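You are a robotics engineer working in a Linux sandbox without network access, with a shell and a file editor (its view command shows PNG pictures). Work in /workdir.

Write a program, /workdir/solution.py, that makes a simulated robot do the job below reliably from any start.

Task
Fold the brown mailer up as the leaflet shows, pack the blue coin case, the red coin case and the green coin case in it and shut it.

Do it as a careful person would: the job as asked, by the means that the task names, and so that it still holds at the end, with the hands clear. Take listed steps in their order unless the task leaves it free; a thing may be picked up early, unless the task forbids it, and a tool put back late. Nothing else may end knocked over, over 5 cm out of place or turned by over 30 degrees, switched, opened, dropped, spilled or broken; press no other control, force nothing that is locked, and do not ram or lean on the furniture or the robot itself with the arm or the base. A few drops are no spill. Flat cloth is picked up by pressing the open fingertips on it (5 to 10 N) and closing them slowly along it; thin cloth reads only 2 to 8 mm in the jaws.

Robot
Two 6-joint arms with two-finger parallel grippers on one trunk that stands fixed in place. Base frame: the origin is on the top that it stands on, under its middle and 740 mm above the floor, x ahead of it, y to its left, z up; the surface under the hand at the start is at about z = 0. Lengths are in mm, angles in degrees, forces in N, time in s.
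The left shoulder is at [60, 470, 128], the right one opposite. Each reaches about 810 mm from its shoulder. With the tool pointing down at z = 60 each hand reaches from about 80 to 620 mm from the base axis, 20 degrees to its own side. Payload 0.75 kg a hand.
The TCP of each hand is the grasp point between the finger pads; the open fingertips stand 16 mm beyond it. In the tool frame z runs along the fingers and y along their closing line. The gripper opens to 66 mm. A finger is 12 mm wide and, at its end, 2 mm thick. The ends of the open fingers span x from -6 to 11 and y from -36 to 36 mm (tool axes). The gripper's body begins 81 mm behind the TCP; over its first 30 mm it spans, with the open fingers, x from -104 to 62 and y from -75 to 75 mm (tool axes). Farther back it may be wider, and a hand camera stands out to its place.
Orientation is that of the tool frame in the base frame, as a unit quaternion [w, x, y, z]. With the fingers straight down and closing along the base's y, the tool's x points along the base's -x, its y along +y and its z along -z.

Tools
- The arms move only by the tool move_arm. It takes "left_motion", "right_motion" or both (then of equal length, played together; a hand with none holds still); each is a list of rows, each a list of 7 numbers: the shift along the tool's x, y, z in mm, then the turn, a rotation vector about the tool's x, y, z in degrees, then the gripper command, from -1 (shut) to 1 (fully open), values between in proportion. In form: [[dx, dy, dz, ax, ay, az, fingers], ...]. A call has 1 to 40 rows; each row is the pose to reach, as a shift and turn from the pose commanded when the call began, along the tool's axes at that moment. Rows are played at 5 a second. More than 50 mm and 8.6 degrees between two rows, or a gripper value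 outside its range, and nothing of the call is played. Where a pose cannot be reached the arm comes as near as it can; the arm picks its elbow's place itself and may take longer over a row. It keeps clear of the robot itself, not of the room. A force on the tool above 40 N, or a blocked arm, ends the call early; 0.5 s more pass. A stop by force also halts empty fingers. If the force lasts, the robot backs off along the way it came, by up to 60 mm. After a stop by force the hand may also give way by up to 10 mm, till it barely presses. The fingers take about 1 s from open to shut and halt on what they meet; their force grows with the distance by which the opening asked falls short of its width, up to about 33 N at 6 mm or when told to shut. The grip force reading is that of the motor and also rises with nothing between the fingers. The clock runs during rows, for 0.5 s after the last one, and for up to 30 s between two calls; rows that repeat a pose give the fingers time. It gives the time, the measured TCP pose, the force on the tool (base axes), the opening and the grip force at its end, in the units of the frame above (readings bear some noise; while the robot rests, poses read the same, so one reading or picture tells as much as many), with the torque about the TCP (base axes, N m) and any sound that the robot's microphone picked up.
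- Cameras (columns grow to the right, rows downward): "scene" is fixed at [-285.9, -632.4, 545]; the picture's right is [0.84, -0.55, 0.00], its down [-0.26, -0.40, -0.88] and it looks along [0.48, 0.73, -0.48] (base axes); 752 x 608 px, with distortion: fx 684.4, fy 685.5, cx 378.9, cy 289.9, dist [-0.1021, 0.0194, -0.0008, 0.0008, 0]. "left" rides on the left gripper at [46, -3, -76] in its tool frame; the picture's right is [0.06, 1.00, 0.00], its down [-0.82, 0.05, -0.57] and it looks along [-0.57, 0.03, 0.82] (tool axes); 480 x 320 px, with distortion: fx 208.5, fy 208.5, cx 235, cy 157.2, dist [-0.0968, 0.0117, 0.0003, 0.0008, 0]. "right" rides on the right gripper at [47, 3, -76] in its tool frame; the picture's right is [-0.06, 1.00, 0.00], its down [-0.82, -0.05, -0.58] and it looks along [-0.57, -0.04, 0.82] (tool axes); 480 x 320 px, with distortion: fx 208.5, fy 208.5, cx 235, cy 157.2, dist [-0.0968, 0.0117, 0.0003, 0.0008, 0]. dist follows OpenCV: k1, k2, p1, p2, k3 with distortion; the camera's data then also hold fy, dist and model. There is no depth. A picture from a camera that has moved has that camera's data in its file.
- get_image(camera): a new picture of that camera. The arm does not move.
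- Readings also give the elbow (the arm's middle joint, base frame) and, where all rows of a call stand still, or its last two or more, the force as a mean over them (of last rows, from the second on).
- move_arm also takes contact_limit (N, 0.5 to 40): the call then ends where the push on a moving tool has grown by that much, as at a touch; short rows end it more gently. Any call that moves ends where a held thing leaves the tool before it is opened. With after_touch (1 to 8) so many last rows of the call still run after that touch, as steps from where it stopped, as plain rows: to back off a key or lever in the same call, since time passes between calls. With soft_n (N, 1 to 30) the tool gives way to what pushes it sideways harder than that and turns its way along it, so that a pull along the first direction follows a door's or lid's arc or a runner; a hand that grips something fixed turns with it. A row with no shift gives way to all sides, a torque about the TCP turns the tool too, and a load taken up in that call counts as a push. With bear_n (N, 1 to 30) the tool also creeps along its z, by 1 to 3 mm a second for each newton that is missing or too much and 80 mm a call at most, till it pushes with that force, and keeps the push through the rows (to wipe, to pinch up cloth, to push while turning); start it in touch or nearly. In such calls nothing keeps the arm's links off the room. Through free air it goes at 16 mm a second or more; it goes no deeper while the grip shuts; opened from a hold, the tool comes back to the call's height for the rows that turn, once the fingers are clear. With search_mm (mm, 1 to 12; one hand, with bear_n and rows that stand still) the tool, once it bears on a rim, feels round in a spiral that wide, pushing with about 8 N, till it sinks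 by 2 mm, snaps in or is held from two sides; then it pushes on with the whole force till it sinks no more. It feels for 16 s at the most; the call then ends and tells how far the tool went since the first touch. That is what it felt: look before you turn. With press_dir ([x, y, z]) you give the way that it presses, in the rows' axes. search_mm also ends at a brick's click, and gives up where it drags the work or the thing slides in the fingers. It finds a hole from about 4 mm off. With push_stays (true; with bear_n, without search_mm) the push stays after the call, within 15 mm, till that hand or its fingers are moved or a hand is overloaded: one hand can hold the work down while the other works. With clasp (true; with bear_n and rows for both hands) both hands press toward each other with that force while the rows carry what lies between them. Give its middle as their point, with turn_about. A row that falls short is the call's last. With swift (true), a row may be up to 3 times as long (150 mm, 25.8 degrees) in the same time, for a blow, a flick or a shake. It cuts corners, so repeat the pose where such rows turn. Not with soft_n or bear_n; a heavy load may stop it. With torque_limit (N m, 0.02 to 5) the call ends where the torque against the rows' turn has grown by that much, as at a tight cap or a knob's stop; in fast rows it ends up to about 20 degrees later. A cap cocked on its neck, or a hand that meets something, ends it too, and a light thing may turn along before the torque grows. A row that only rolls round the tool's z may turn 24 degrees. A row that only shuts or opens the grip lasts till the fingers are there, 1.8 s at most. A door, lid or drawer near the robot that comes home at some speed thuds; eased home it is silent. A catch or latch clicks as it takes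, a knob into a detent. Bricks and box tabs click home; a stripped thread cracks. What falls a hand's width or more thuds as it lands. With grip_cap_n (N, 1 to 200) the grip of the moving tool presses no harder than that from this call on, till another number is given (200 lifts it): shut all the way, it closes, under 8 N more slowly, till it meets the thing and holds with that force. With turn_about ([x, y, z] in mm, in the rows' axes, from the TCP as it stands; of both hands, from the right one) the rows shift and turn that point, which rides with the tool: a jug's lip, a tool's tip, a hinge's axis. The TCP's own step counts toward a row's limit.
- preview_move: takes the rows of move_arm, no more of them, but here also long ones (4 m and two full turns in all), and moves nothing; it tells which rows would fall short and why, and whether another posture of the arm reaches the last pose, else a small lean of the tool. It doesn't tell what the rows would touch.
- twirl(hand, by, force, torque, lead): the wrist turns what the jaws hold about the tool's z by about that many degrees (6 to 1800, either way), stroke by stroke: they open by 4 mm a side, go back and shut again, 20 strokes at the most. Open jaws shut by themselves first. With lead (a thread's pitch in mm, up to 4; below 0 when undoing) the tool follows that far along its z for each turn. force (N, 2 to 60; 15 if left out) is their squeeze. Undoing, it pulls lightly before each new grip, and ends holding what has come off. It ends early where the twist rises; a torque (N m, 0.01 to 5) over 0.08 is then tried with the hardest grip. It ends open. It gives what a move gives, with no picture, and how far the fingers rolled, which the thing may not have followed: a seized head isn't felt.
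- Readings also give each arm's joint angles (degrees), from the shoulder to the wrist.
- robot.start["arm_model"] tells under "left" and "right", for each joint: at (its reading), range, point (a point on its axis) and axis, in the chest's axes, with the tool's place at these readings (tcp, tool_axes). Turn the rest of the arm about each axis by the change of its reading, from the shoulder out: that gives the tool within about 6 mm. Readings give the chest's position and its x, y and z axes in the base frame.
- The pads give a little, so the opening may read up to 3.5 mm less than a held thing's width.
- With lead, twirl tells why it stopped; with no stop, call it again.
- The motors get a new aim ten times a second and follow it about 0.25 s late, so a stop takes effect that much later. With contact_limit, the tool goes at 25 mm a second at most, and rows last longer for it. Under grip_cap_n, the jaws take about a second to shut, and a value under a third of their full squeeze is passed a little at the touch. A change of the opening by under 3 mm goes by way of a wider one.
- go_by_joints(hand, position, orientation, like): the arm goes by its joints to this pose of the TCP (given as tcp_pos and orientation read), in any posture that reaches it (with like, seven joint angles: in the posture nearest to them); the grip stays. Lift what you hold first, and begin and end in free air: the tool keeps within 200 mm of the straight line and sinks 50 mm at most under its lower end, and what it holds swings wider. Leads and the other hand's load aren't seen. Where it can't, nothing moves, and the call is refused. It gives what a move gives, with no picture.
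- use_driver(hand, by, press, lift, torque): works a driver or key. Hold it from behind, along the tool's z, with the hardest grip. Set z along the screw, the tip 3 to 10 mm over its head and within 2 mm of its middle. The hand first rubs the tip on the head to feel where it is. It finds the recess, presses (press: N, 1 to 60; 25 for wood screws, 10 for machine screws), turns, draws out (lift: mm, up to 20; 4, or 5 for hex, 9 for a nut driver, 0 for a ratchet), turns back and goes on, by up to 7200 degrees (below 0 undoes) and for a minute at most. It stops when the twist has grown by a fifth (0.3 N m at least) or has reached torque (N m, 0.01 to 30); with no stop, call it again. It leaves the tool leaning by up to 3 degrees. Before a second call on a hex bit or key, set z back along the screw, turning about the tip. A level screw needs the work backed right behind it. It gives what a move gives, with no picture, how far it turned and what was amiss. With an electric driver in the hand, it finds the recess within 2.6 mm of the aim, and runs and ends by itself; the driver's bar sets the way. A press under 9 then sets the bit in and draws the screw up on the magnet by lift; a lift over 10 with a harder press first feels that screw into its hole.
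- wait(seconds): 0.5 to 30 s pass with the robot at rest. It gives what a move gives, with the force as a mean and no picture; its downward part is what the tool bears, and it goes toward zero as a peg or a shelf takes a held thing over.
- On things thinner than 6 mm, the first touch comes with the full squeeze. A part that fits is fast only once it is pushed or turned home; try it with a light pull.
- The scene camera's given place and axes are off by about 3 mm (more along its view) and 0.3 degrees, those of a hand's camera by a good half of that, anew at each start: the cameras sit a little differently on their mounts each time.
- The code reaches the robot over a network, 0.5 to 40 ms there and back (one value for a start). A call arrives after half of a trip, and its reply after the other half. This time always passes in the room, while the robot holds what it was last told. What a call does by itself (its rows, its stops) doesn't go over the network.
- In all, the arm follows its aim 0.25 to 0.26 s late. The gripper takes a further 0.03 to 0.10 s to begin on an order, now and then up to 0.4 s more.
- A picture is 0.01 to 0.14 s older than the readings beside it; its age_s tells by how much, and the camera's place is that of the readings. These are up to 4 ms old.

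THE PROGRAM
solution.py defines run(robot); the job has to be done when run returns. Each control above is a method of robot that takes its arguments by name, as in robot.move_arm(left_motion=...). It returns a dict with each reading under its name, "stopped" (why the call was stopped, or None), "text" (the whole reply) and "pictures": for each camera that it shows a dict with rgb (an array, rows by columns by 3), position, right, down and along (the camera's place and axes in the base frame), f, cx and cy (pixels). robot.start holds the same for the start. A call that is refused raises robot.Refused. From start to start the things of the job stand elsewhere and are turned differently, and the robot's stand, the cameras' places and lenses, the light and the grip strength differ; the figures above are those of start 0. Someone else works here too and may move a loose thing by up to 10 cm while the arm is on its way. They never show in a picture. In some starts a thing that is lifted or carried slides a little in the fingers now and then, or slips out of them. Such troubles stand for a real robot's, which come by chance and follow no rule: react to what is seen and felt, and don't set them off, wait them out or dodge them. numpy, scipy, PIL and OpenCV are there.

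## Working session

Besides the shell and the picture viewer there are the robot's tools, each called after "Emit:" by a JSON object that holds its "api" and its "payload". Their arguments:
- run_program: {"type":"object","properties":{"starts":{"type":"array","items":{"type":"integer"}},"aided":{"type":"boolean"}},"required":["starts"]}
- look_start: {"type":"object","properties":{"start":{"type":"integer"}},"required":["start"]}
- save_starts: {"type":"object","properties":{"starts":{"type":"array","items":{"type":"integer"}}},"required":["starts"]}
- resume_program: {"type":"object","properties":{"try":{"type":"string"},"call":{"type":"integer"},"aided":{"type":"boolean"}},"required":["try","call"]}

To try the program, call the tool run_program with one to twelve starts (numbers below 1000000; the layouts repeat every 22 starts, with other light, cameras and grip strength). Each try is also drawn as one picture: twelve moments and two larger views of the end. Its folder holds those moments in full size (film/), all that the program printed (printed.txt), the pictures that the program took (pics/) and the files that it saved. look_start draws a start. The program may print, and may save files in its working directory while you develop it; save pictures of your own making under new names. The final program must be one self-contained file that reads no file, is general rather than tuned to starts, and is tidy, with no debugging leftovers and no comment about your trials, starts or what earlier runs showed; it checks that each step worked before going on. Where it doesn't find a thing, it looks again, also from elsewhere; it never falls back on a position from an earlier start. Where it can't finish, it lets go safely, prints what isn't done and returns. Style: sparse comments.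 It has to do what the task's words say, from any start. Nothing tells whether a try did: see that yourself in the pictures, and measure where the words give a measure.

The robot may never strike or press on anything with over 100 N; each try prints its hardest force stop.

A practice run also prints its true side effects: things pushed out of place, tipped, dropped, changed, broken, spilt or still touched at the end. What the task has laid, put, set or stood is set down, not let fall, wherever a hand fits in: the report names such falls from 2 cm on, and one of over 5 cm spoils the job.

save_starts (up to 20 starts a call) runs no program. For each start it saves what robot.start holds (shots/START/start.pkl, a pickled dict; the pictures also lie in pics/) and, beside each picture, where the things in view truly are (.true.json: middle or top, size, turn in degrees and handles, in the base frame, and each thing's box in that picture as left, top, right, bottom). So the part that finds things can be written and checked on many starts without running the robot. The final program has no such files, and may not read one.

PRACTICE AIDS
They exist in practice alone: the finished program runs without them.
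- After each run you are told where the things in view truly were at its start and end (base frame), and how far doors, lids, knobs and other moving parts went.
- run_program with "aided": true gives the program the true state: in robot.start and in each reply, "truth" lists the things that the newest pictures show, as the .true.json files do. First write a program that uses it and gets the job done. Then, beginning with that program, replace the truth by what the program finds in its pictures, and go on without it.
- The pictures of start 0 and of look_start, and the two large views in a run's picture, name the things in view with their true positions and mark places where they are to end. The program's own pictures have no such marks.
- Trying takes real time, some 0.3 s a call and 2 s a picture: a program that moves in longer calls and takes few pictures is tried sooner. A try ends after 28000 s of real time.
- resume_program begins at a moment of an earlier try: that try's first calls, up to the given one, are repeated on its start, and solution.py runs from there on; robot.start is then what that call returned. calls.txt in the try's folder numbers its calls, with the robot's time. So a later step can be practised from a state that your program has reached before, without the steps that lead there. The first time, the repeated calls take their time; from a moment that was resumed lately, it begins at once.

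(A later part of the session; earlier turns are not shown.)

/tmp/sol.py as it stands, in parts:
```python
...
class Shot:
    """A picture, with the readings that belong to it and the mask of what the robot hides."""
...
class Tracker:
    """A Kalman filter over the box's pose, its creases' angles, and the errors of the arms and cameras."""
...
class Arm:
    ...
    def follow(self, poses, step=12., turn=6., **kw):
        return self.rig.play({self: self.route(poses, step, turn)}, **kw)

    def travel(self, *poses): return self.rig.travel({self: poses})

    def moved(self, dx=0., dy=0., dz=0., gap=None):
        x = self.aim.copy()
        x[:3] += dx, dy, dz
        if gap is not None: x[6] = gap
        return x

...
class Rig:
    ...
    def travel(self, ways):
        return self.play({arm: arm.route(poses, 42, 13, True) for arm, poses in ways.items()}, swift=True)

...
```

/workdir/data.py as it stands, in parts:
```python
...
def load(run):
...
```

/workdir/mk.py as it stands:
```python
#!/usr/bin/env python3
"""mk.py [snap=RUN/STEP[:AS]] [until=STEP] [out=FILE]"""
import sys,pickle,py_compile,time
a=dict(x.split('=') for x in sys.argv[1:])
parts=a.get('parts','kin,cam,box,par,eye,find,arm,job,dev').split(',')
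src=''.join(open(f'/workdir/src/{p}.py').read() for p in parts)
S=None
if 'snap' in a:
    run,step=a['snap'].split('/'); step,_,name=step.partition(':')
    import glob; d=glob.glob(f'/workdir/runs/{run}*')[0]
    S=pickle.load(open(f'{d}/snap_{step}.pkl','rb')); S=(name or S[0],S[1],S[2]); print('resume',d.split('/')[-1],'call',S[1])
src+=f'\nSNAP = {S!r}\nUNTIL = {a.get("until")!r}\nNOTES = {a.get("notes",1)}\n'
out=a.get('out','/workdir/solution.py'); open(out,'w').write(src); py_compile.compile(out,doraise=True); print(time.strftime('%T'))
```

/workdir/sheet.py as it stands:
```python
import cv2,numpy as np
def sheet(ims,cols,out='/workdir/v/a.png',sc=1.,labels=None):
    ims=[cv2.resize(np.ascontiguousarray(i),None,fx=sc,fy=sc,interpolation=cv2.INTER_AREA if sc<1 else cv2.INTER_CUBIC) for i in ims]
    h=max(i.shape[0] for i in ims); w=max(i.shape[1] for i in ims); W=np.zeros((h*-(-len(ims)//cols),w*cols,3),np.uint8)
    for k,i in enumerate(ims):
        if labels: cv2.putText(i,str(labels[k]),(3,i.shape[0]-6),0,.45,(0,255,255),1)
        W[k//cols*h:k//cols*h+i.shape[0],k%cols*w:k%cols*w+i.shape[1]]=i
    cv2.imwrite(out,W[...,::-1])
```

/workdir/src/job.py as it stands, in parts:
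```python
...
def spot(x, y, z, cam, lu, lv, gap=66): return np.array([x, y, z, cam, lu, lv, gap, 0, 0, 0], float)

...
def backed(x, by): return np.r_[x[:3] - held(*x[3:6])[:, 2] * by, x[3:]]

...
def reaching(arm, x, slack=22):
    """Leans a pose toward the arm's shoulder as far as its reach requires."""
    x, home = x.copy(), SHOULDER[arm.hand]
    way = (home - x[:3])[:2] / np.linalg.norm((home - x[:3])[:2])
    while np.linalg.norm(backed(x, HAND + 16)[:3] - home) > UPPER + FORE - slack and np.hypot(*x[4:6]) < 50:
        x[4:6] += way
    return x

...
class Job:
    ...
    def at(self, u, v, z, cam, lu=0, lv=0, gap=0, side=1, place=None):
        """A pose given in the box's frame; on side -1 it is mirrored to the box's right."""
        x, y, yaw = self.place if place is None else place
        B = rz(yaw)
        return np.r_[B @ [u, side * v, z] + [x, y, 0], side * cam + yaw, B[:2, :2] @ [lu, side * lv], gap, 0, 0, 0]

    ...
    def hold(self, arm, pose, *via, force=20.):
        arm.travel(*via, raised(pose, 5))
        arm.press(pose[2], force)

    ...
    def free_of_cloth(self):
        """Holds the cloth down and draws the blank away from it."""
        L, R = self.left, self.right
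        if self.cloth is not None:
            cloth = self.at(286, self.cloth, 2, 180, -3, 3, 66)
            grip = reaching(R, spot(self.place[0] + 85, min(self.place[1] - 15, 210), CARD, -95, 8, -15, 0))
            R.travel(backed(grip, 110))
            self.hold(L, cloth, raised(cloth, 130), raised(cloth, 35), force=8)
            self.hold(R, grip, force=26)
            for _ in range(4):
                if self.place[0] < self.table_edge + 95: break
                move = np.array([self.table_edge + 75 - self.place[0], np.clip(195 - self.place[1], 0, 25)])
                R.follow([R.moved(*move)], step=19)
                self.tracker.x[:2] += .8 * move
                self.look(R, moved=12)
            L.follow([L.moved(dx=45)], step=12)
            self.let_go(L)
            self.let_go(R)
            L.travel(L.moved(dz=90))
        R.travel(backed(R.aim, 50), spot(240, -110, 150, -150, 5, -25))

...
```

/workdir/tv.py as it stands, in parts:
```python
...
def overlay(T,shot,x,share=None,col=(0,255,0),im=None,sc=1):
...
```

```bash
cd /workdir && python3 - <<'EOF'
s=open('src/job.py').read()
s=s.replace("CARD, -95, 8, -15, 0))","CARD, -95, -8, -15, 0))")
s=s.replace("R.follow([R.moved(*move)], step=19)","R.follow([reaching(R, np.r_[R.moved(*move)[:4], 5, R.aim[5:]])], step=19)")
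s=s.replace("self.tracker.x[:2] += .8 * move","self.tracker.x[:2] += .85 * move")
open('src/job.py','w').write(s)
EOF
for n in 0 3 5 7 9 11 16 17; do echo "# $n"; python3 fake.py start=$n lim=20 until=front_wall; done
```

```text
# 0
  t=21 hold<free_of_cloth swift n=16 L:tubes=3@15
  t=25 hold<free_of_cloth  n=1 L:tubes=3@0
  t=25 hold<free_of_cloth  n=1 L:tubes=1@0
  t=26 hold<free_of_cloth  n=1 L:tubes=-0@0
  t=27 hold<free_of_cloth  n=1 L:tubes=-2@0
  t=27 hold<free_of_cloth  n=1 L:tubes=-2@0
  t=28 hold<free_of_cloth swift n=5 R:reach=18@4
  t=30 hold<free_of_cloth  n=1 R:reach=18@0
  t=30 hold<free_of_cloth  n=1 R:reach=19@0
  t=31 hold<free_of_cloth  n=1 R:reach=19@0
  t=32 hold<free_of_cloth  n=1 R:reach=19@0
  t=32 hold<free_of_cloth  n=1 R:reach=19@0
  t=35 free_of_cloth  n=4 L:tubes=-7@0
  t=36 let_go<free_of_cloth  n=2 L:tubes=-1@0
  t=38 free_of_cloth swift n=5 L:tubes=2@0

# 3
  t=33 free_of_cloth  n=7 R:reach=18@6
  t=37 let_go<free_of_cloth  n=2 R:reach=17@1
  t=40 free_of_cloth swift n=11 R:reach=18@0

# 5
  t=21 hold<free_of_cloth swift n=15 L:tubes=1@14
  t=25 hold<free_of_cloth  n=1 L:tubes=-1@0
  t=25 hold<free_of_cloth  n=1 L:tubes=-1@0
  t=26 hold<free_of_cloth  n=1 L:tubes=-1@0
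  t=27 hold<free_of_cloth  n=1 L:tubes=-1@0
  t=27 hold<free_of_cloth  n=1 L:tubes=-1@0
  t=35 free_of_cloth  n=4 L:tubes=-0@0
  t=36 let_go<free_of_cloth  n=2 L:tubes=2@0
  t=38 free_of_cloth swift n=5 L:tubes=10@0
  t=42 lay_out swift n=16 L:basel=13@15
  t=46 hold<lay_out swift n=7 L:basel=12@0
  t=48 hold<lay_out  n=1 L:basel=12@0
  t=49 hold<lay_out  n=1 L:basel=12@0
  t=50 hold<lay_out  n=1 L:basel=12@0
  t=50 hold<lay_out  n=1 L:basel=12@0
  t=51 hold<lay_out  n=1 L:basel=12@0

# 7
  t=33 free_of_cloth  n=7 R:reach=19@6
  t=37 let_go<free_of_cloth  n=2 R:reach=18@1
  t=39 free_of_cloth swift n=11 R:reach=19@0

# 9
  t=33 free_of_cloth  n=6 R:reach=18@5
  t=37 let_go<free_of_cloth  n=2 R:reach=17@1
  t=39 free_of_cloth swift n=11 R:reach=19@0

# 11
  t=28 hold<free_of_cloth swift n=5 R:reach=20@4
  t=29 hold<free_of_cloth  n=1 R:reach=20@0

# 16
  t=21 hold<free_of_cloth swift n=14 hands/big=13@4
  t=28 hold<free_of_cloth swift n=5 R:reach=18@4
  t=29 hold<free_of_cloth  n=1 R:reach=19@0
  t=30 hold<free_of_cloth  n=1 R:reach=19@0
  t=31 hold<free_of_cloth  n=1 R:reach=19@0
  t=31 hold<free_of_cloth  n=1 R:reach=19@0
  t=32 hold<free_of_cloth  n=1 R:reach=19@0
  t=33 free_of_cloth  n=7 R:reach=20@0
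  t=37 let_go<free_of_cloth  n=2 R:reach=20@1

# 17
  t=21 hold<free_of_cloth swift n=14 hands/rail=2@4 links=14@12 hands/big=19@3
  t=24 hold<free_of_cloth  n=1 links=14@0
  t=25 hold<free_of_cloth  n=1 links=14@0
  t=26 hold<free_of_cloth  n=1 links=14@0
  t=26 hold<free_of_cloth  n=1 links=14@0
  t=27 hold<free_of_cloth  n=1 links=14@0
  t=28 hold<free_of_cloth swift n=5 links=14@2
```

```bash
cd /workdir && python3 - <<'EOF'
s=open('src/job.py').read()
s=s.replace("""            cloth = self.at(286, self.cloth, 2, 180, -3, 3, 66)
""","""            cloth = self.at(286, min(self.cloth, max(-75, 240 - self.at(286, 0, 0, 0)[1])), 2, 180, -3, 0, 66)
""")
s=s.replace("""            R.travel(backed(grip, 110))
""","""            R.travel(backed(grip, 110) - spot(40, 90, 0, 0, 0, 0, 0))
""")
s=s.replace("self.hold(R, grip, force=26)","self.hold(R, grip, backed(grip, 60), force=26)")
open('src/job.py','w').write(s)
EOF
for n in 0 5 16 17; do echo "# $n"; python3 fake.py start=$n lim=13 until=front_wall; done; python3 fake.py start=7 lim=10
```

```text
# 0

# 5
  t=43 lay_out swift n=16 L:basel=13@15
  t=47 hold<lay_out swift n=7 L:basel=12@0
  t=48 hold<lay_out  n=1 L:basel=12@0
  t=49 hold<lay_out  n=1 L:basel=12@0
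  t=50 hold<lay_out  n=1 L:basel=12@0
  t=51 hold<lay_out  n=1 L:basel=12@0
  t=51 hold<lay_out  n=1 L:basel=12@0

# 16

# 17

  t=63 front_wall  n=12 L:table=3@5
  t=99 crease_back swift n=4 L:front/f1=10@0
  t=128 press_back  n=16 L:tuck/motor=-23@9 L:tuck/rail=-15@10 L:lid/g1=-14@8 L:lid/g-1=-11@7 L:lid/rail=-10@11 L:wingR/big=7@12
  t=138 press_back  n=12 L:tuck/motor=-22@5 L:tuck/rail=-14@7 L:lid/g-1=-13@7 L:lid/g1=-13@6 L:lid/rail=-10@2 L:lid/cam=-6@5
  t=143 let_go<press_back  n=2 R:wingR/rail=7@0
  t=153 right_hold swift n=4 L:basel=5@3
  t=155 right_hold  n=4 L:basel=5@0
  t=156 pinch<right_hold  n=4 L:basel=-1@3
  t=162 ear<right_ears  n=13 R:wingR/rail=6@10
  t=165 ear<right_ears  n=8 R:front earR/rail=9@5
  t=190 ear<right_ears  n=5 R:wingR/rail=6@3
  t=194 ear<right_ears  n=6 R:wingR/rail=6@0
  t=207 side_wall<right_wall  n=8 R:innerR/g1=-14@7
  t=209 side_wall<right_wall  n=12 R:innerR/g1=-14@1
  t=214 click_home<right_wall  n=4 R:innerR/g1=-10@3
  t=215 click_home<right_wall  n=1 R:innerR/g1=-12@0
  t=216 click_home<right_wall  n=4 R:innerR/g1=-14@0
  t=217 click_home<right_wall  n=5 R:innerR/g1=-14@2
  t=218 click_home<right_wall  n=2 R:innerR/g1=-14@0
  t=219 click_home<right_wall  n=2 R:innerR/rail=-7@1
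  t=220 click_home<right_wall swift n=4 R:innerR/rail=1@0 R:topR/f1=5@0 R:outerR/f1=5@0 R:innerR/f1=5@1
  t=238 ear<left_ears  n=5 hands/rail=9@4 L:pole=9@4
  t=242 ear<left_ears  n=6 L:pole=9@1
  t=250 ear<left_ears  n=5 L:front earL/g-1=8@3
  t=254 ear<left_ears  n=5 L:front earL/g-1=8@0
  t=266 side_wall<left_wall  n=8 L:innerL/g-1=-13@7 L:pole=1@7
  t=269 side_wall<left_wall  n=11 L:innerL/g-1=-14@0 L:pole=-9@3
  t=271 side_wall<left_wall  n=6 L:pole=-7@2
  t=273 click_home<left_wall  n=4 L:innerL/g-1=-10@3 L:pole=7@0
  t=274 click_home<left_wall  n=1 L:innerL/g-1=-11@0
  t=275 click_home<left_wall  n=4 L:innerL/g-1=-14@0
  t=276 click_home<left_wall  n=5 L:innerL/g-1=-14@2 hands/rail=8@4
  t=278 click_home<left_wall  n=2 L:innerL/g-1=-14@0 hands/rail=8@0
  t=279 click_home<left_wall  n=2 L:innerL/rail=-6@1
  t=280 click_home<left_wall swift n=4 L:pole=-0@3 L:innerL/rail=2@0 L:topL/f-1=5@0 L:innerL/f-1=5@1 L:outerL/f-1=5@0
  t=281 to_packing swift n=8 L:pole=3@0
  t=297 pack<pack_blue  n=31 R:pole=8@29
  t=303 pack<pack_blue  n=5 R:pole=10@0
  t=307 pack<pack_blue swift n=8 R:topL/f-1=8@0 R:innerL/f-1=8@0
  t=328 pack<pack_red swift n=6 R:topR/f1=8@0 R:innerR/f1=8@0
  t=338 pack<pack_green  n=35 R:pole=10@34
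  t=375 wing<left_wing swift n=4 L:wingL/f1=9@0 L:lid/f1=9@0
  t=398 wing<right_wing  n=13 R:wingR/g-1=-0@0
  t=401 wing<right_wing swift n=4 R:wingR/f-1=9@1 R:lid/f-1=9@0
  t=413 let_wall_go<to_closing swift n=4 L:front/f1=7@0
  t=434 close  n=7 L:tuck/g1=-12@6
  t=436 close  n=5 L:tuck/g1=-3@0
  t=440 press_lid  n=5 L:tuck/rail=10@4
  t=448 press_lid  n=5 L:tuck/rail=6@4
  t=449 press_lid swift n=4 L:tuck/rail=4@0
  t=451 press_lid swift n=4 R:back/f1=7@0 R:lid/f1=8@0
```

```bash
cd /workdir && ./mk.py
```

```text
03:39:03
```

Emit:
{"api": "run_program", "payload": {"starts": [7,0,1,4], "aided": true}}

```text
start 7: the program ran to its end; ended at 226 s after 174 calls; force stops 0; side effects: sale mailer front is still touched; picture: runs/051_start7/film.png
truly, at the start (base frame, mm): brown mailer middle [127.0, 150.0, 2.0], turned -85.0 degrees; blue coin case middle [214.0, -195.0, 12.0], turned 118.0 degrees; brown mailer inside top [131.0, 151.0, 3.0], turned -85.0 degrees; red coin case middle [137.0, -232.0, 12.0], turned 110.0 degrees; green coin case middle [60.0, -268.0, 12.0], turned 121.0 degrees; brown mailer right lid wing middle [305.0, 63.0, 2.0], turned to -0.0 degrees (shut 90.0, open 0.0); brown mailer right back ear middle [221.0, 44.0, 2.0], turned to -0.0 degrees (shut 90.0, open 0.0); brown tray middle [460.0, -230.0, 15.0], turned -90.0 degrees; brown mailer right wall top middle [142.0, -4.0, 2.0], turned to -0.0 degrees (shut 90.0, open 0.0); brown mailer right outer wall middle [139.0, 28.0, 2.0], turned to 0.0 degrees (shut 90.0, open 0.0); brown mailer right inner wall middle [145.0, -35.0, 2.0], turned to -0.0 degrees (shut 90.0, open 0.0); brown mailer lid middle [294.0, 166.0, 2.0], turned to 0.4 degrees (shut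 90.0, open 0.0); brown mailer back wall middle [212.0, 158.0, 2.0], turned to 0.2 degrees (shut 90.0, open 0.0); red cloth middle [432.0, 130.0, 10.0], its own corners [[385.0, 322.0, 1.0], [374.0, -63.0, 1.0], [503.0, -63.0, 1.0], [478.0, 325.0, 2.0]], 41% lying open; brown mailer tuck flap middle [373.0, 173.0, 3.0], turned to 0.1 degrees (shut 90.0, open 0.0); grey goods tray middle [137.0, -232.0, 6.0], turned 115.0 degrees
truly, at the end (base frame, mm): brown mailer middle [147.0, 174.0, 2.0], turned -41.0 degrees; blue coin case middle [214.0, -195.0, 12.0], turned 118.0 degrees; brown mailer inside top [150.0, 177.0, 3.0], turned -41.0 degrees; red coin case middle [137.0, -232.0, 12.0], turned 110.0 degrees; green coin case middle [60.0, -268.0, 12.0], turned 121.0 degrees; brown mailer right wall top middle [264.0, 72.0, 2.0], turned to 1.2 degrees (shut 90.0, open 0.0); brown mailer left front ear middle [23.0, 205.0, 29.0], turned to -3.5 degrees (shut 90.0, open 0.0); brown mailer right outer wall middle [240.0, 93.0, 2.0], turned to 0.4 degrees (shut 90.0, open 0.0); brown mailer right inner wall middle [288.0, 51.0, 3.0], turned to -0.0 degrees (shut 90.0, open 0.0); brown mailer front wall middle [110.0, 131.0, 30.0], turned to 87.6 degrees (shut 90.0, open 0.0); brown mailer right back ear middle [239.0, 140.0, 32.0], turned to 86.1 degrees (shut 90.0, open 0.0); brown mailer right front ear middle [192.0, 92.0, 30.0], turned to 94.8 degrees (shut 90.0, open 0.0); brown mailer left outer wall middle [55.0, 254.0, 2.0], turned to 0.2 degrees (shut 90.0, open 0.0); brown mailer right lid wing middle [265.0, 151.0, 114.0], turned to -0.1 degrees (shut 90.0, open 0.0); brown mailer left wall top middle [31.0, 276.0, 2.0], turned to 0.1 degrees (shut 90.0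, open 0.0); brown mailer left back ear middle [103.0, 296.0, 28.0], turned to -11.7 degrees (shut 90.0, open 0.0)
truly, parts that move: brown mailer right lid wing turns from 90 (shut) to 0 (open) degrees: -0 at the start, -0.1 to 0.4 on the way, -0.1 at the end; brown mailer right back ear turns from 90 (shut) to 0 (open) degrees: -0 at the start, -28 to 151.3 on the way, 86.1 at the end; brown mailer right wall top turns from 90 (shut) to 0 (open) degrees: -0 at the start, -0.1 to 1.7 on the way, 1.2 at the end; brown mailer right outer wall turns from 90 (shut) to 0 (open) degrees: 0 at the start, -0.9 to 2 on the way, 0.4 at the end; brown mailer right inner wall turns from 90 (shut) to 0 (open) degrees: -0 at the start, -0 to -0 on the way, -0 at the end; brown mailer lid turns from 90 (shut) to 0 (open) degrees: 0.4 at the start, -0.1 to 21.2 on the way, 8.6 at the end; brown mailer back wall turns from 90 (shut) to 0 (open) degrees: 0.2 at the start, 0 to 148.3 on the way, 83.5 at the end; brown mailer tuck flap turns from 90 (shut) to 0 (open) degrees: 0.1 at the start, 0.1 to 2.9 on the way, 1.4 at the end
ERROR the right front ear crease did not fold

start 0: the program ran to its end; ended at 216 s after 161 calls; force stops 0; side effects: sale mailer front is still touched; picture: runs/051_start0/film.png
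truly, at the start (base frame, mm): brown mailer middle [119.0, 211.0, 2.0], turned -69.0 degrees; blue coin case middle [59.0, -206.0, 12.0], turned -114.0 degrees; brown mailer inside top [123.0, 212.0, 3.0], turned -69.0 degrees; red coin case middle [135.0, -245.0, 12.0], turned -122.0 degrees; green coin case middle [211.0, -283.0, 12.0], turned -111.0 degrees; red cloth middle [431.0, 130.0, 10.0], its own corners [[387.0, 323.0, 1.0], [374.0, -62.0, 1.0], [503.0, -63.0, 1.0], [478.0, 325.0, 2.0]], 41% lying open; brown mailer right lid wing middle [313.0, 176.0, 2.0], turned to -0.0 degrees (shut 90.0, open 0.0); brown mailer right back ear middle [238.0, 135.0, 2.0], turned to -0.0 degrees (shut 90.0, open 0.0); brown tray middle [460.0, -230.0, 15.0], turned -90.0 degrees; brown mailer right inner wall middle [187.0, 37.0, 2.0], turned to 0.0 degrees (shut 90.0, open 0.0); brown mailer right wall top middle [176.0, 67.0, 2.0], turned to 0.0 degrees (shut 90.0, open 0.0); brown mailer right outer wall middle [164.0, 97.0, 2.0], turned to -0.0 degrees (shut 90.0, open 0.0); brown mailer lid middle [275.0, 272.0, 2.0], turned to 0.3 degrees (shut 90.0, open 0.0); brown mailer tuck flap middle [349.0, 301.0, 3.0], turned to 0.0 degrees (shut 90.0, open 0.0); brown mailer back wall middle [198.0, 242.0, 2.0], turned to 0.1 degrees (shut 90.0, open 0.0); leaflet middle [628.0, 140.0, 133.0], turned -90.0 degrees
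truly, at the end (base frame, mm): brown mailer middle [143.0, 165.0, 2.0], turned -43.0 degrees; blue coin case middle [59.0, -206.0, 12.0], turned -114.0 degrees; brown mailer inside top [146.0, 168.0, 3.0], turned -43.0 degrees; red coin case middle [135.0, -245.0, 12.0], turned -122.0 degrees; green coin case middle [211.0, -283.0, 12.0], turned -111.0 degrees; brown mailer right wall top middle [257.0, 60.0, 2.0], turned to 0.3 degrees (shut 90.0, open 0.0); brown mailer left front ear middle [21.0, 202.0, 29.0], turned to -0.6 degrees (shut 90.0, open 0.0); brown mailer right outer wall middle [233.0, 82.0, 2.0], turned to 0.2 degrees (shut 90.0, open 0.0); brown mailer right inner wall middle [280.0, 38.0, 2.0], turned to 0.0 degrees (shut 90.0, open 0.0); brown mailer right back ear middle [233.0, 128.0, 32.0], turned to 86.4 degrees (shut 90.0, open 0.0); brown mailer front wall middle [105.0, 124.0, 30.0], turned to 87.7 degrees (shut 90.0, open 0.0); brown mailer right front ear middle [185.0, 82.0, 30.0], turned to 95.4 degrees (shut 90.0, open 0.0); brown mailer left outer wall middle [53.0, 249.0, 2.0], turned to 0.4 degrees (shut 90.0, open 0.0); brown mailer right lid wing middle [259.0, 138.0, 114.0], turned to -0.1 degrees (shut 90.0, open 0.0); brown mailer left wall top middle [30.0, 271.0, 2.0], turned to 0.1 degrees (shut 90.0, open 0.0); brown mailer left back ear middle [103.0, 289.0, 29.0], turned to -11.5 degrees (shut 90.0, open 0.0)
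truly, parts that move: brown mailer right lid wing turns from 90 (shut) to 0 (open) degrees: -0 at the start, -0.1 to 0.2 on the way, -0.1 at the end; brown mailer right back ear turns from 90 (shut) to 0 (open) degrees: -0 at the start, -27.9 to 152.1 on the way, 86.4 at the end; brown mailer right inner wall turns from 90 (shut) to 0 (open) degrees: 0 at the start, 0 to 0 on the way, 0 at the end; brown mailer right wall top turns from 90 (shut) to 0 (open) degrees: 0 at the start, 0 to 1.7 on the way, 0.3 at the end; brown mailer right outer wall turns from 90 (shut) to 0 (open) degrees: -0 at the start, -0.1 to 2.1 on the way, 0.2 at the end; brown mailer lid turns from 90 (shut) to 0 (open) degrees: 0.3 at the start, -0.1 to 22 on the way, 8.9 at the end; brown mailer tuck flap turns from 90 (shut) to 0 (open) degrees: 0 at the start, 0 to 3.1 on the way, 1.4 at the end; brown mailer back wall turns from 90 (shut) to 0 (open) degrees: 0.1 at the start, -0.1 to 148.3 on the way, 84.1 at the end
ERROR the right front ear crease did not fold

start 1: the program ran to its end; ended at 202 s after 147 calls; force stops 0; side effects: sale mailer front is still touched; picture: runs/051_start1/film.png
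truly, at the start (base frame, mm): brown mailer middle [56.0, 194.0, 2.0], turned -108.0 degrees; blue coin case middle [169.0, -271.0, 12.0], turned 46.0 degrees; red coin case middle [111.0, -208.0, 12.0], turned 38.0 degrees; green coin case middle [54.0, -146.0, 12.0], turned 49.0 degrees; brown mailer tuck flap middle [290.0, 117.0, 2.0], turned to -0.0 degrees (shut 90.0, open 0.0); brown tray middle [460.0, -180.0, 15.0], turned -90.0 degrees; red cloth middle [432.0, 180.0, 10.0], its own corners [[387.0, 373.0, 1.0], [374.0, -13.0, 1.0], [503.0, -13.0, 1.0], [478.0, 375.0, 2.0]], 41% lying open; brown mailer lid middle [215.0, 142.0, 2.0], turned to -0.0 degrees (shut 90.0, open 0.0); brown mailer left lid wing middle [248.0, 240.0, 2.0], turned to 0.0 degrees (shut 90.0, open 0.0); brown mailer right lid wing middle [184.0, 43.0, 2.0], turned to 0.0 degrees (shut 90.0, open 0.0); ring light middle [465.0, -430.0, 126.0], turned -90.0 degrees; brown mailer back wall middle [136.0, 168.0, 2.0], turned to -0.0 degrees (shut 90.0, open 0.0); leaflet middle [631.0, 162.0, 133.0], turned -88.0 degrees; brown mailer left back ear middle [170.0, 277.0, 2.0], turned to 0.0 degrees (shut 90.0, open 0.0); yellow plug middle [248.0, -406.0, 6.0], turned 0.0 degrees; brown mailer right back ear middle [99.0, 59.0, 2.0], turned to 0.0 degrees (shut 90.0, open 0.0)
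truly, at the end (base frame, mm): brown mailer middle [150.0, 167.0, 2.0], turned -42.0 degrees; blue coin case middle [169.0, -271.0, 12.0], turned 46.0 degrees; brown mailer inside top [153.0, 170.0, 3.0], turned -42.0 degrees; red coin case middle [111.0, -208.0, 12.0], turned 38.0 degrees; green coin case middle [54.0, -146.0, 12.0], turned 49.0 degrees; brown mailer right wall top middle [265.0, 63.0, 2.0], turned to 0.5 degrees (shut 90.0, open 0.0); brown mailer right outer wall middle [241.0, 85.0, 2.0], turned to 0.2 degrees (shut 90.0, open 0.0); brown mailer left front ear middle [28.0, 202.0, 29.0], turned to -0.6 degrees (shut 90.0, open 0.0); brown mailer right inner wall middle [289.0, 42.0, 2.0], turned to 0.1 degrees (shut 90.0, open 0.0); brown mailer right back ear middle [242.0, 131.0, 32.0], turned to 85.2 degrees (shut 90.0, open 0.0); brown mailer front wall middle [113.0, 125.0, 30.0], turned to 88.0 degrees (shut 90.0, open 0.0); brown mailer right front ear middle [184.0, 41.0, 29.0], turned to -36.2 degrees (shut 90.0, open 0.0); brown mailer left outer wall middle [60.0, 249.0, 2.0], turned to 0.1 degrees (shut 90.0, open 0.0); brown mailer right lid wing middle [267.0, 143.0, 114.0], turned to 0.1 degrees (shut 90.0, open 0.0); brown mailer left wall top middle [36.0, 271.0, 2.0], turned to 1.0 degrees (shut 90.0, open 0.0); brown mailer left back ear middle [108.0, 291.0, 29.0], turned to -11.1 degrees (shut 90.0, open 0.0)
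truly, parts that move: brown mailer tuck flap turns from 90 (shut) to 0 (open) degrees: -0 at the start, -0 to 3.2 on the way, 1.4 at the end; brown mailer lid turns from 90 (shut) to 0 (open) degrees: -0 at the start, -0.1 to 20.9 on the way, 8.3 at the end; brown mailer left lid wing turns from 90 (shut) to 0 (open) degrees: 0 at the start, 0 to 1.4 on the way, 0.1 at the end; brown mailer right lid wing turns from 90 (shut) to 0 (open) degrees: 0 at the start, 0 to 0.2 on the way, 0.1 at the end; brown mailer back wall turns from 90 (shut) to 0 (open) degrees: -0 at the start, -0 to 147.8 on the way, 83.6 at the end; brown mailer left back ear turns from 90 (shut) to 0 (open) degrees: 0 at the start, -11.2 to 0.3 on the way, -11.1 at the end; brown mailer right back ear turns from 90 (shut) to 0 (open) degrees: 0 at the start, -27.8 to 149.2 on the way, 85.2 at the end; brown mailer left outer wall turns from 90 (shut) to 0 (open) degrees: -0 at the start, -0 to 2.7 on the way, 0.1 at the end
ERROR the right front ear crease did not fold

start 4: the program ran to its end; ended at 190 s after 136 calls; force stops 0; side effects: sale mailer front is still touched; picture: runs/051_start4/film.png
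truly, at the start (base frame, mm): brown mailer middle [29.0, 206.0, 2.0], turned -79.0 degrees; blue coin case middle [146.0, -70.0, 12.0], turned -160.0 degrees; brown mailer inside top [33.0, 207.0, 3.0], turned -79.0 degrees; red coin case middle [171.0, -151.0, 12.0], turned -168.0 degrees; green coin case middle [197.0, -232.0, 12.0], turned -157.0 degrees; brown tray middle [460.0, -130.0, 15.0], turned -90.0 degrees; grey goods tray middle [171.0, -151.0, 6.0], turned -163.0 degrees; brown mailer right lid wing middle [215.0, 139.0, 2.0], turned to 0.0 degrees (shut 90.0, open 0.0); brown mailer tuck flap middle [271.0, 255.0, 2.0], turned to -0.0 degrees (shut 90.0, open 0.0); brown mailer lid middle [193.0, 240.0, 2.0], turned to -0.0 degrees (shut 90.0, open 0.0); brown mailer right back ear middle [133.0, 111.0, 2.0], turned to 0.0 degrees (shut 90.0, open 0.0); red cloth middle [432.0, 230.0, 10.0], its own corners [[387.0, 423.0, 1.0], [374.0, 38.0, 1.0], [503.0, 37.0, 1.0], [478.0, 425.0, 2.0]], 41% lying open; yellow plug middle [248.0, -356.0, 6.0], turned 0.0 degrees; ring light middle [465.0, -380.0, 126.0], turned -90.0 degrees; brown mailer right inner wall middle [66.0, 23.0, 2.0], turned to 0.0 degrees (shut 90.0, open 0.0); brown mailer left lid wing middle [174.0, 341.0, 2.0], turned to 0.0 degrees (shut 90.0, open 0.0)
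truly, at the end (base frame, mm): brown mailer middle [141.0, 169.0, 2.0], turned -42.0 degrees; blue coin case middle [159.0, -77.0, 12.0], turned -163.0 degrees; brown mailer inside top [144.0, 172.0, 3.0], turned -42.0 degrees; red coin case middle [180.0, -159.0, 12.0], turned -171.0 degrees; green coin case middle [201.0, -241.0, 12.0], turned -160.0 degrees; brown mailer right wall top middle [257.0, 66.0, 2.0], turned to -0.0 degrees (shut 90.0, open 0.0); brown mailer left front ear middle [18.0, 203.0, 29.0], turned to -0.5 degrees (shut 90.0, open 0.0); brown mailer right outer wall middle [232.0, 87.0, 2.0], turned to 0.1 degrees (shut 90.0, open 0.0); brown mailer right inner wall middle [280.0, 45.0, 2.0], turned to -0.0 degrees (shut 90.0, open 0.0); brown mailer front wall middle [103.0, 127.0, 30.0], turned to 87.3 degrees (shut 90.0, open 0.0); brown mailer right back ear middle [232.0, 134.0, 32.0], turned to 87.1 degrees (shut 90.0, open 0.0); brown mailer right front ear middle [185.0, 86.0, 30.0], turned to 93.8 degrees (shut 90.0, open 0.0); brown mailer left outer wall middle [50.0, 251.0, 2.0], turned to 0.2 degrees (shut 90.0, open 0.0); brown mailer right lid wing middle [258.0, 145.0, 114.0], turned to -0.1 degrees (shut 90.0, open 0.0); brown mailer left wall top middle [26.0, 272.0, 2.0], turned to -0.0 degrees (shut 90.0, open 0.0); brown mailer left back ear middle [99.0, 292.0, 28.0], turned to -12.2 degrees (shut 90.0, open 0.0)
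truly, parts that move: brown mailer right lid wing turns from 90 (shut) to 0 (open) degrees: 0 at the start, -0.1 to 0.2 on the way, -0.1 at the end; brown mailer tuck flap turns from 90 (shut) to 0 (open) degrees: -0 at the start, -0 to 3 on the way, 1.4 at the end; brown mailer lid turns from 90 (shut) to 0 (open) degrees: -0 at the start, -0 to 21.8 on the way, 9 at the end; brown mailer right back ear turns from 90 (shut) to 0 (open) degrees: 0 at the start, -29 to 153.5 on the way, 87.1 at the end; brown mailer right inner wall turns from 90 (shut) to 0 (open) degrees: 0 at the start, 0 to 0 on the way, -0 at the end; brown mailer left lid wing turns from 90 (shut) to 0 (open) degrees: 0 at the start, -0.1 to 0.2 on the way, -0.1 at the end; brown mailer right wall top turns from 90 (shut) to 0 (open) degrees: 0 at the start, 0 to 1.6 on the way, -0 at the end; brown mailer back wall turns from 90 (shut) to 0 (open) degrees: -0 at the start, -0 to 148.6 on the way, 83.6 at the end
ERROR the right front ear crease did not fold
```

```bash
cd /workdir; cut -c1-200 runs/051_start7/notes.txt; for n in 0 1 4; do echo "# $n"; grep -E "touch|!|weak|LOST|edge" runs/051_start$n/notes.txt | cut -c1-200; done
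```

```text
== survey 0 0.0 0
[4] survey [124 151 5] d[-2.6 0.5 0.3] q=185/0.65  26 2 -4 -10 1
[6] survey [125 150 5] d[-2.1 0.5 0 ] q=192/0.65 
[8] survey [125 151 5] d[-1.6 1.1 0.2] q=164/0.65 
[11] survey [126 150 5] d[-1.1 0.3 0.4] q=148/0.64 
[13] survey [125 150 5] d[-1.6 -0.4 0.3] q=194/0.59 
      edge -66.0 cloth -5.25 [-0.   0.3  0.   0.6  0.3 -0.4] [ 0.   0.4  0.4 -1.   0.7  1.8]
== free_of_cloth 13 22.0 35
      touch left -2.6 -4.0 [ 1.8 -1.  10.5]
      touch right -1.2 -4.0 [-1.5 -3.6  7.3]
[32] free_of_cloth [40 179 5] d[-4.7 6 1.5] | r miss[22.3 -5 0.3] F[ 3 -16 18] g0.0 q=50/0.61 
[34] free_of_cloth [13 188 3] d[-2.3 -4.4 0.4] | r miss[23.4 -3.1 1 ] F[10 8 26] g0.0 q=45/0.68 
== lay_out 39 50.8 156
[41] lay_out [ 1 192 2] d[-2.2 0 -0.9] q=177/0.68 
      touch left 1.2 0.5 [ 0.3 -0.4  8.8]
[48] lay_out [18 208 2] d[-1.4 -0.4 -0.3] | l miss[-4.1 -2.1 -0.5] F[-8 -8 14] g0.0 q=131/0.64 
== front_wall 49 61.5 177
      touch right -0.4 -5.5 [1.  0.  7.5]
[61] front_wall [19 208 1] d[-3.3 -2.6 0.2] q=218/0.55 
[63] begun [19 208 1] d[-3.3 -2.6 0.2] tilt 2 back=2 front=14 | l miss[-1.5 0.6 -1.5] F[-8 -8 -8] g50.9 | r miss[-1.8 1.6 0.4] F[1 5 20] g0.1
[66] held [19 208 1] d[-5.3 -1.6 0.2] back=0 front=142 Lfe=-17 Rfe=-17 | l miss[-1.4 0 2.2] F[-4 0 12] g26.0 | r miss[-0.5 0.9 -0.3] F[1 5 17] g0.1
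[70] need<front_wall [20 208 1] d[-4 -2.3 0 ] front=83 Lfe=-4 Rfe=-4 q=238/0.59  33 24 24
== to_station 70 88.1 236
[78] carry<to_station [56 190 21] d[-2.2 0.9 -0.7] tilt 1 front=89 q=100/0.70 
== crease_back 78 98.9 256
      touch right -2.3 -7.0 [2.5 1.3 8.8]
[90] top [56 190 21] d[-10.2 -6.1 1.3] tilt 29 back=29 front=80 | l miss[-3.1 0.9 0.4] F[-8 -10 -2] g1.7 | r miss[0.3 2.7 0 ] F[11 13 16] g0.1
[96] need<crease_back [55 189 22] d[-2.5 -0.8 -0.5] back=8 front=90 q=241/0.61  33 32 33
== back_wall 98 118.2 298
[104] back_wall [54 188 22] d[-3.8 -0.7 -0.4] front=83 q=269/0.59 
[106] under [54 188 22] d[-3.8 -0.7 -0.4] back=13 lid=2 | l miss[1.5 0.2 -1.8] F[3 -2 -4] g49.9 | r miss[-2.4 1.4 -1.6] F[3 7 16] g0.1
[110] lid held [54 188 22] d[-2.8 -0.7 -0.4] back=36 lid=21 Rbe=-5 Rtop=2 tuck=3 | l miss[-0.1 -3.1 0.9] F[5 2 1] g26.6 | r miss[-2.7 1.1 -1.6] F[1 4 16] g0.1
[114] need<back_wall [54 188 22] d[-3.3 -1 -0.2] back=80 lid=9 Rbe=-1 tuck=2!5 q=255/0.65  43 22 18
== press_back 114 145.9 358
[117] press_back [53 187 22] d[-3.8 -1.6 -0.1] tuck=2!5 q=196/0.62 
[120] back held [53 187 22] d[-1.8 0.4 -1.1] back=148 front=79 Rbe=-28 | l miss[1 -2.8 5.6] F[7 13 15] g0.2 | r miss[-3 0.3 -1.8] F[0 0 18] g0.1
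[124] need<press_back [51 186 23] d[-3.8 -1.3 -0.3] back=88 Lbe=-12 Rbe=-12 q=222/0.61  31 12 6
== right_hold 126 166.8 406
[132] right_hold [53 185 22] d[-2.3 -0.4 -0.5] q=154/0.67 
[138] carry<right_hold [152 193 39] d[-2.1 -1.2 -0.1] back=86 front=88 q=44/0.77 
== right_ears 138 184.5 436
      weak (29, np.float64(0.43785029578592805))
[142] ear<right_ears [152 193 39] d[-2.2 -1.3 -0.1] q=44/0.76 
[146] back ear held [152 193 39] d[-2.2 -1.3 -0.1] back=73 Rbe=151 | l miss[-0.3 0.2 -0.5] F[-2 1 11] g1.7 | r miss[0 -1.2 -0.6] F[-8 -7 1] g0.1
[149] need<ear<right_ears [152 191 39] d[-1.7 -3.2 -0.1] Rbe=86 q=167/0.60  22 12 14
[153] carry<right_ears [146 171 49] d[-0.9 -3.9 -1 ] q=44/0.78 
[154] right_ears [145 173 49] d[-2.1 -2.2 -0.8] q=169/0.63 
[159] ear down [145 173 49] d[-2.1 0.8 1.2] back=83 | l miss[-0.5 0.5 -0.2] F[-1 1 8] g1.7 | r miss[1.4 0.6 6.7] F[14 6 1] g2.0
[162] right_back<right_ears [143 170 48] d[-3.6 -1.8 -0 ] q=186/0.66 
[164] ear<right_ears [144 170 48] d[-3.2 -2.5 -0.1] q=165/0.60 
[168] front ear held [144 170 48] d[-3.2 -4.5 -1.1] Rfe=166 | l miss[-0.4 0.5 -0.3] F[0 -0 7] g1.7 | r miss[2.4 -3 -0.1] F[-9 -5 -0] g0.1
[171] need<ear<right_ears [145 170 49] d[-2.4 -3.7 -0 ] Rfe=95!-2 q=102/0.64  15 14 15
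ERROR Stuck('the right front ear crease did not fold') right_ears:1132 ear:1023 need:787
[174] error [145 170 49] d[-2.4 -3.7 -0 ] | l miss[-0.4 0.4 -0.3] F[-0 -0 8] g1.7 | r miss[-2.3 -0 -0 ] F[-11 -1 1] g0.1
# 0
      edge -65.5 cloth -45.0 [ 0.8  0.3  0.1 -3.9 -0.4  2.5] [-0.2  0.2 -0.1  2.  -0.6  0.6]
      touch left 1.7 0.5 [ 2.  -0.1  7.3]
      touch right 2.9 2.0 [ 0.1  7.6 10.6]
      touch left 0.9 0.5 [-1.   2.2  9. ]
      touch right 1.7 -4.0 [ 1.4 -2.7  7.5]
[62] need<front_wall [26 230 16] d[-1.6 2.3 0.5] front=81 Lfe=-1!-6 Rfe=-1 q=240/0.61  27 20 22
[70] carry<to_station [52 190 21] d[0.4 3.9 0.9] tilt 1 front=89 Lfe=-1!-6 q=100/0.72 
      touch right -0.1 -2.5 [4.1 5.5 8.1]
[85] need<crease_back [52 189 21] d[0.1 3.7 0.9] tilt 1 back=8!5 front=89 q=243/0.64  39 40 40
[103] need<back_wall [51 188 21] d[0 2.6 0 ] back=80 lid=9 Rbe=-1 tuck=2!6 q=251/0.63  39 19 19
[106] press_back [51 188 21] d[-0.1 2.7 0 ] tuck=2!6 q=189/0.63 
[113] need<press_back [50 187 21] d[0.9 2.7 0.5] back=88 front=77!81 Lbe=-12 lid=10!6 Rbe=-12 Rfe=2!-1 tuck=1!6 q=230/0.62  35 18 12
[121] right_hold [52 185 21] d[1.7 2.3 0.4] Rfe=2!-1 tuck=1!5 q=141/0.70 
[127] carry<right_hold [154 194 39] d[0.6 4.2 0.4] back=85 front=88 lid=9 tuck=1!5 q=45/0.71 
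[151] ear<right_ears [143 168 47] d[-0.1 2.7 0.2] Rfe=1!-1 q=157/0.65 
[158] need<ear<right_ears [143 167 47] d[-0 2.5 0.5] Rfe=95!44 q=78/0.68  15 15 15
# 1
      edge -75.5 cloth None [ 0.  -0.2 -0.2  0.1  3.2 -5.7] [-0.5 -0.2  0.3  2.7  1.8 -0.2]
      touch left 1.3 0.5 [-0.8  4.  14.1]
      touch right 1.0 -5.5 [1.9 3.3 9.3]
[45] need<front_wall [14 207 -19] d[-10 0.7 0.2] front=83 Lfe=-0!-7 Rfe=-0 q=260/0.61  39 28 30
[53] carry<to_station [56 188 20] d[-7.4 2.6 0.7] tilt 1 front=90 Lfe=-0!-7 Rfe=-73!-2 q=101/0.71 
      touch right -1.4 -7.0 [2.7 1.6 8.6]
[71] need<crease_back [60 190 21] d[-5.1 4 0 ] tilt 3 back=8!4 front=90 Lfe=-1!-6 Louter=3!-0 Ltop=1 Rfe=-26!-2 q=242/0.55  20 21 20
[79] back_wall [60 186 21] d[-8 0.3 0.4] front=84 Lfe=-1!-6 Louter=1 Rfe=-25!-3 Router=-0 q=267/0.60 
[89] need<back_wall [59 186 22] d[-7.5 0 0.5] back=80 lid=8 Rbe=-1 Rfe=-24!-4 tuck=2!5 q=251/0.64  40 21 18
[92] press_back [59 186 22] d[-7.6 -0.1 0.6] Rfe=-24!-4 tuck=2!5 q=190/0.64 
[99] need<press_back [59 185 22] d[-8.1 -0.7 0.6] back=88 front=82!80 Lbe=-11 lid=9!6 Rbe=-11 Rfe=-23!-4 q=223/0.63  34 15 10
[107] right_hold [65 187 21] d[-7.2 -0.5 -0.1] Rfe=-29!-4 q=151/0.67 
[113] carry<right_hold [152 193 39] d[-7.6 1.4 -0 ] back=85 front=88 Rfe=-32!-4 q=44/0.73 
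[122] need<ear<right_ears [154 193 39] d[-7 -0.1 0.1] Rbe=85 Rfe=-32!-4 q=168/0.63  26 16 17
[126] carry<right_ears [145 170 49] d[-5.5 0.5 0.2] Rfe=-32!-4 q=45/0.75 
[127] right_ears [144 170 49] d[-5.8 0.6 -0.3] Rfe=-32!-4 q=162/0.65 
[135] right_back<right_ears [142 168 48] d[-7.7 1 0.1] Rbe=85 Rfe=-32!-6 q=189/0.72 
[137] ear<right_ears [142 168 48] d[-7.7 0.5 0.1] Rfe=-32!-5 q=157/0.65 
[144] need<ear<right_ears [143 167 48] d[-6.9 -0.4 0.2] Rfe=-36!44 q=83/0.65  14 14 14
# 4
      edge -60.0 cloth None [ 0.5  0.3 -0.3 -3.  -1.  -1.2] [ 0.1  0.3 -0.  -0.5 -1.6 -1.2]
      touch right 0.5 -4.0 [1.8 1.9 7.8]
[36] need<front_wall [36 206 10] d[3.1 -0.5 1 ] front=82 Lfe=-1!-6 Rfe=-1 q=245/0.62  32 23 21
[44] carry<to_station [53 192 21] d[4.4 1.7 0.9] tilt 1 front=89 Lfe=-1!-6 q=99/0.73 
      touch right -0.9 -4.0 [4.3 1.7 8.7]
[60] need<crease_back [53 192 21] d[4.2 0.6 0.9] back=8 front=90 Lfe=-1!-3 q=235/0.65  39 39 41
[68] back_wall [53 190 21] d[4.2 0.3 0.5] front=82 Lfe=-1!-3 Router=-0 q=262/0.58 
[78] need<back_wall [52 190 21] d[4.2 0.1 -0.2] back=80 lid=9 Rbe=-1 tuck=2!5 q=250/0.62  38 21 17
[81] press_back [52 190 21] d[4.5 0.2 -0.2] tuck=2!6 q=196/0.64 
[88] need<press_back [51 190 21] d[4.2 0.6 0.2] back=89!92 Lbe=-12 lid=10!5 Rbe=-12 tuck=1!5 q=215/0.64  34 16 10
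[96] right_hold [54 190 20] d[3.5 1.5 0.1] lid=10!7 Rfe=1!-1 tuck=1!5 q=146/0.67 
[102] carry<right_hold [152 193 39] d[4.2 1.1 0.1] back=86 front=88 Rfe=1!-1 tuck=1!5 q=45/0.75 
[111] need<ear<right_ears [153 193 39] d[4.7 0.9 0.1] Rbe=87 Rfe=1!-1 q=164/0.60  22 14 14
[115] carry<right_ears [145 170 49] d[4.5 -0.5 -0.1] Rfe=1!-1 | r miss[0.8 -0.6 4.5] F[5 1 -3] g30.3 q=43/0.75 
[116] right_ears [145 172 49] d[3.9 0.7 -0.1] Rfe=1!-1 | r miss[0.8 -0.6 4.5] F[5 1 -3] g30.3 q=164/0.64 
[126] ear<right_ears [144 169 48] d[3 0.7 -0.3] Rfe=1!-2 q=159/0.65 
[133] need<ear<right_ears [144 169 48] d[3.5 -0 0.4] Rfe=94!44 q=88/0.64  12 13 12
```

```bash
cd /workdir && cat > pv.py <<'EOF'
"""pv.py RUN n1,n2,... [scale] [cols]: logged pictures with the estimate drawn in (n or n- for plain)"""
from tv import *
import glob
ims=[];labs=[]
for arg in sys.argv[1].split('+'):
    run,ns=arg.split(':'); d=glob.glob(f'/workdir/runs/{run}')[0]; log=pickle.load(open(d+'/log.pkl','rb')); marks=pickle.load(open(d+'/marks.pkl','rb'))
    n0=int([l for l in open(d+'/notes.txt') if l.startswith('==')][0].split()[2])
    for n in ns.split(','):
        plain=n.endswith('-'); n=int(n.rstrip('-')); name,kw,r=log[n-n0]; last=[l[2] for l in log[:n-n0] if l[0]!='get_image'][-1]
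        s=Shot(kw['camera'],r['pictures'][kw['camera']],last); m=next(m for m in marks if m[0]>=n); T=Tracker()
        sc=float(sys.argv[2]) if len(sys.argv)>2 else 1
        if s.name=='scene': sc*=.64
        ims.append(cv2.resize(s.cam.rgb,None,fx=sc,fy=sc,interpolation=cv2.INTER_AREA) if plain else overlay(T,s,m[2],sc=sc)); labs.append(f'{run} {n} {s.name} {m[1][:20]}')
sheet(ims,int(sys.argv[3]) if len(sys.argv)>3 else 3,labels=labs)
EOF
python3 pv.py 051_start7:171,164,149,138,172-,173-
```

```text
(no output)
```

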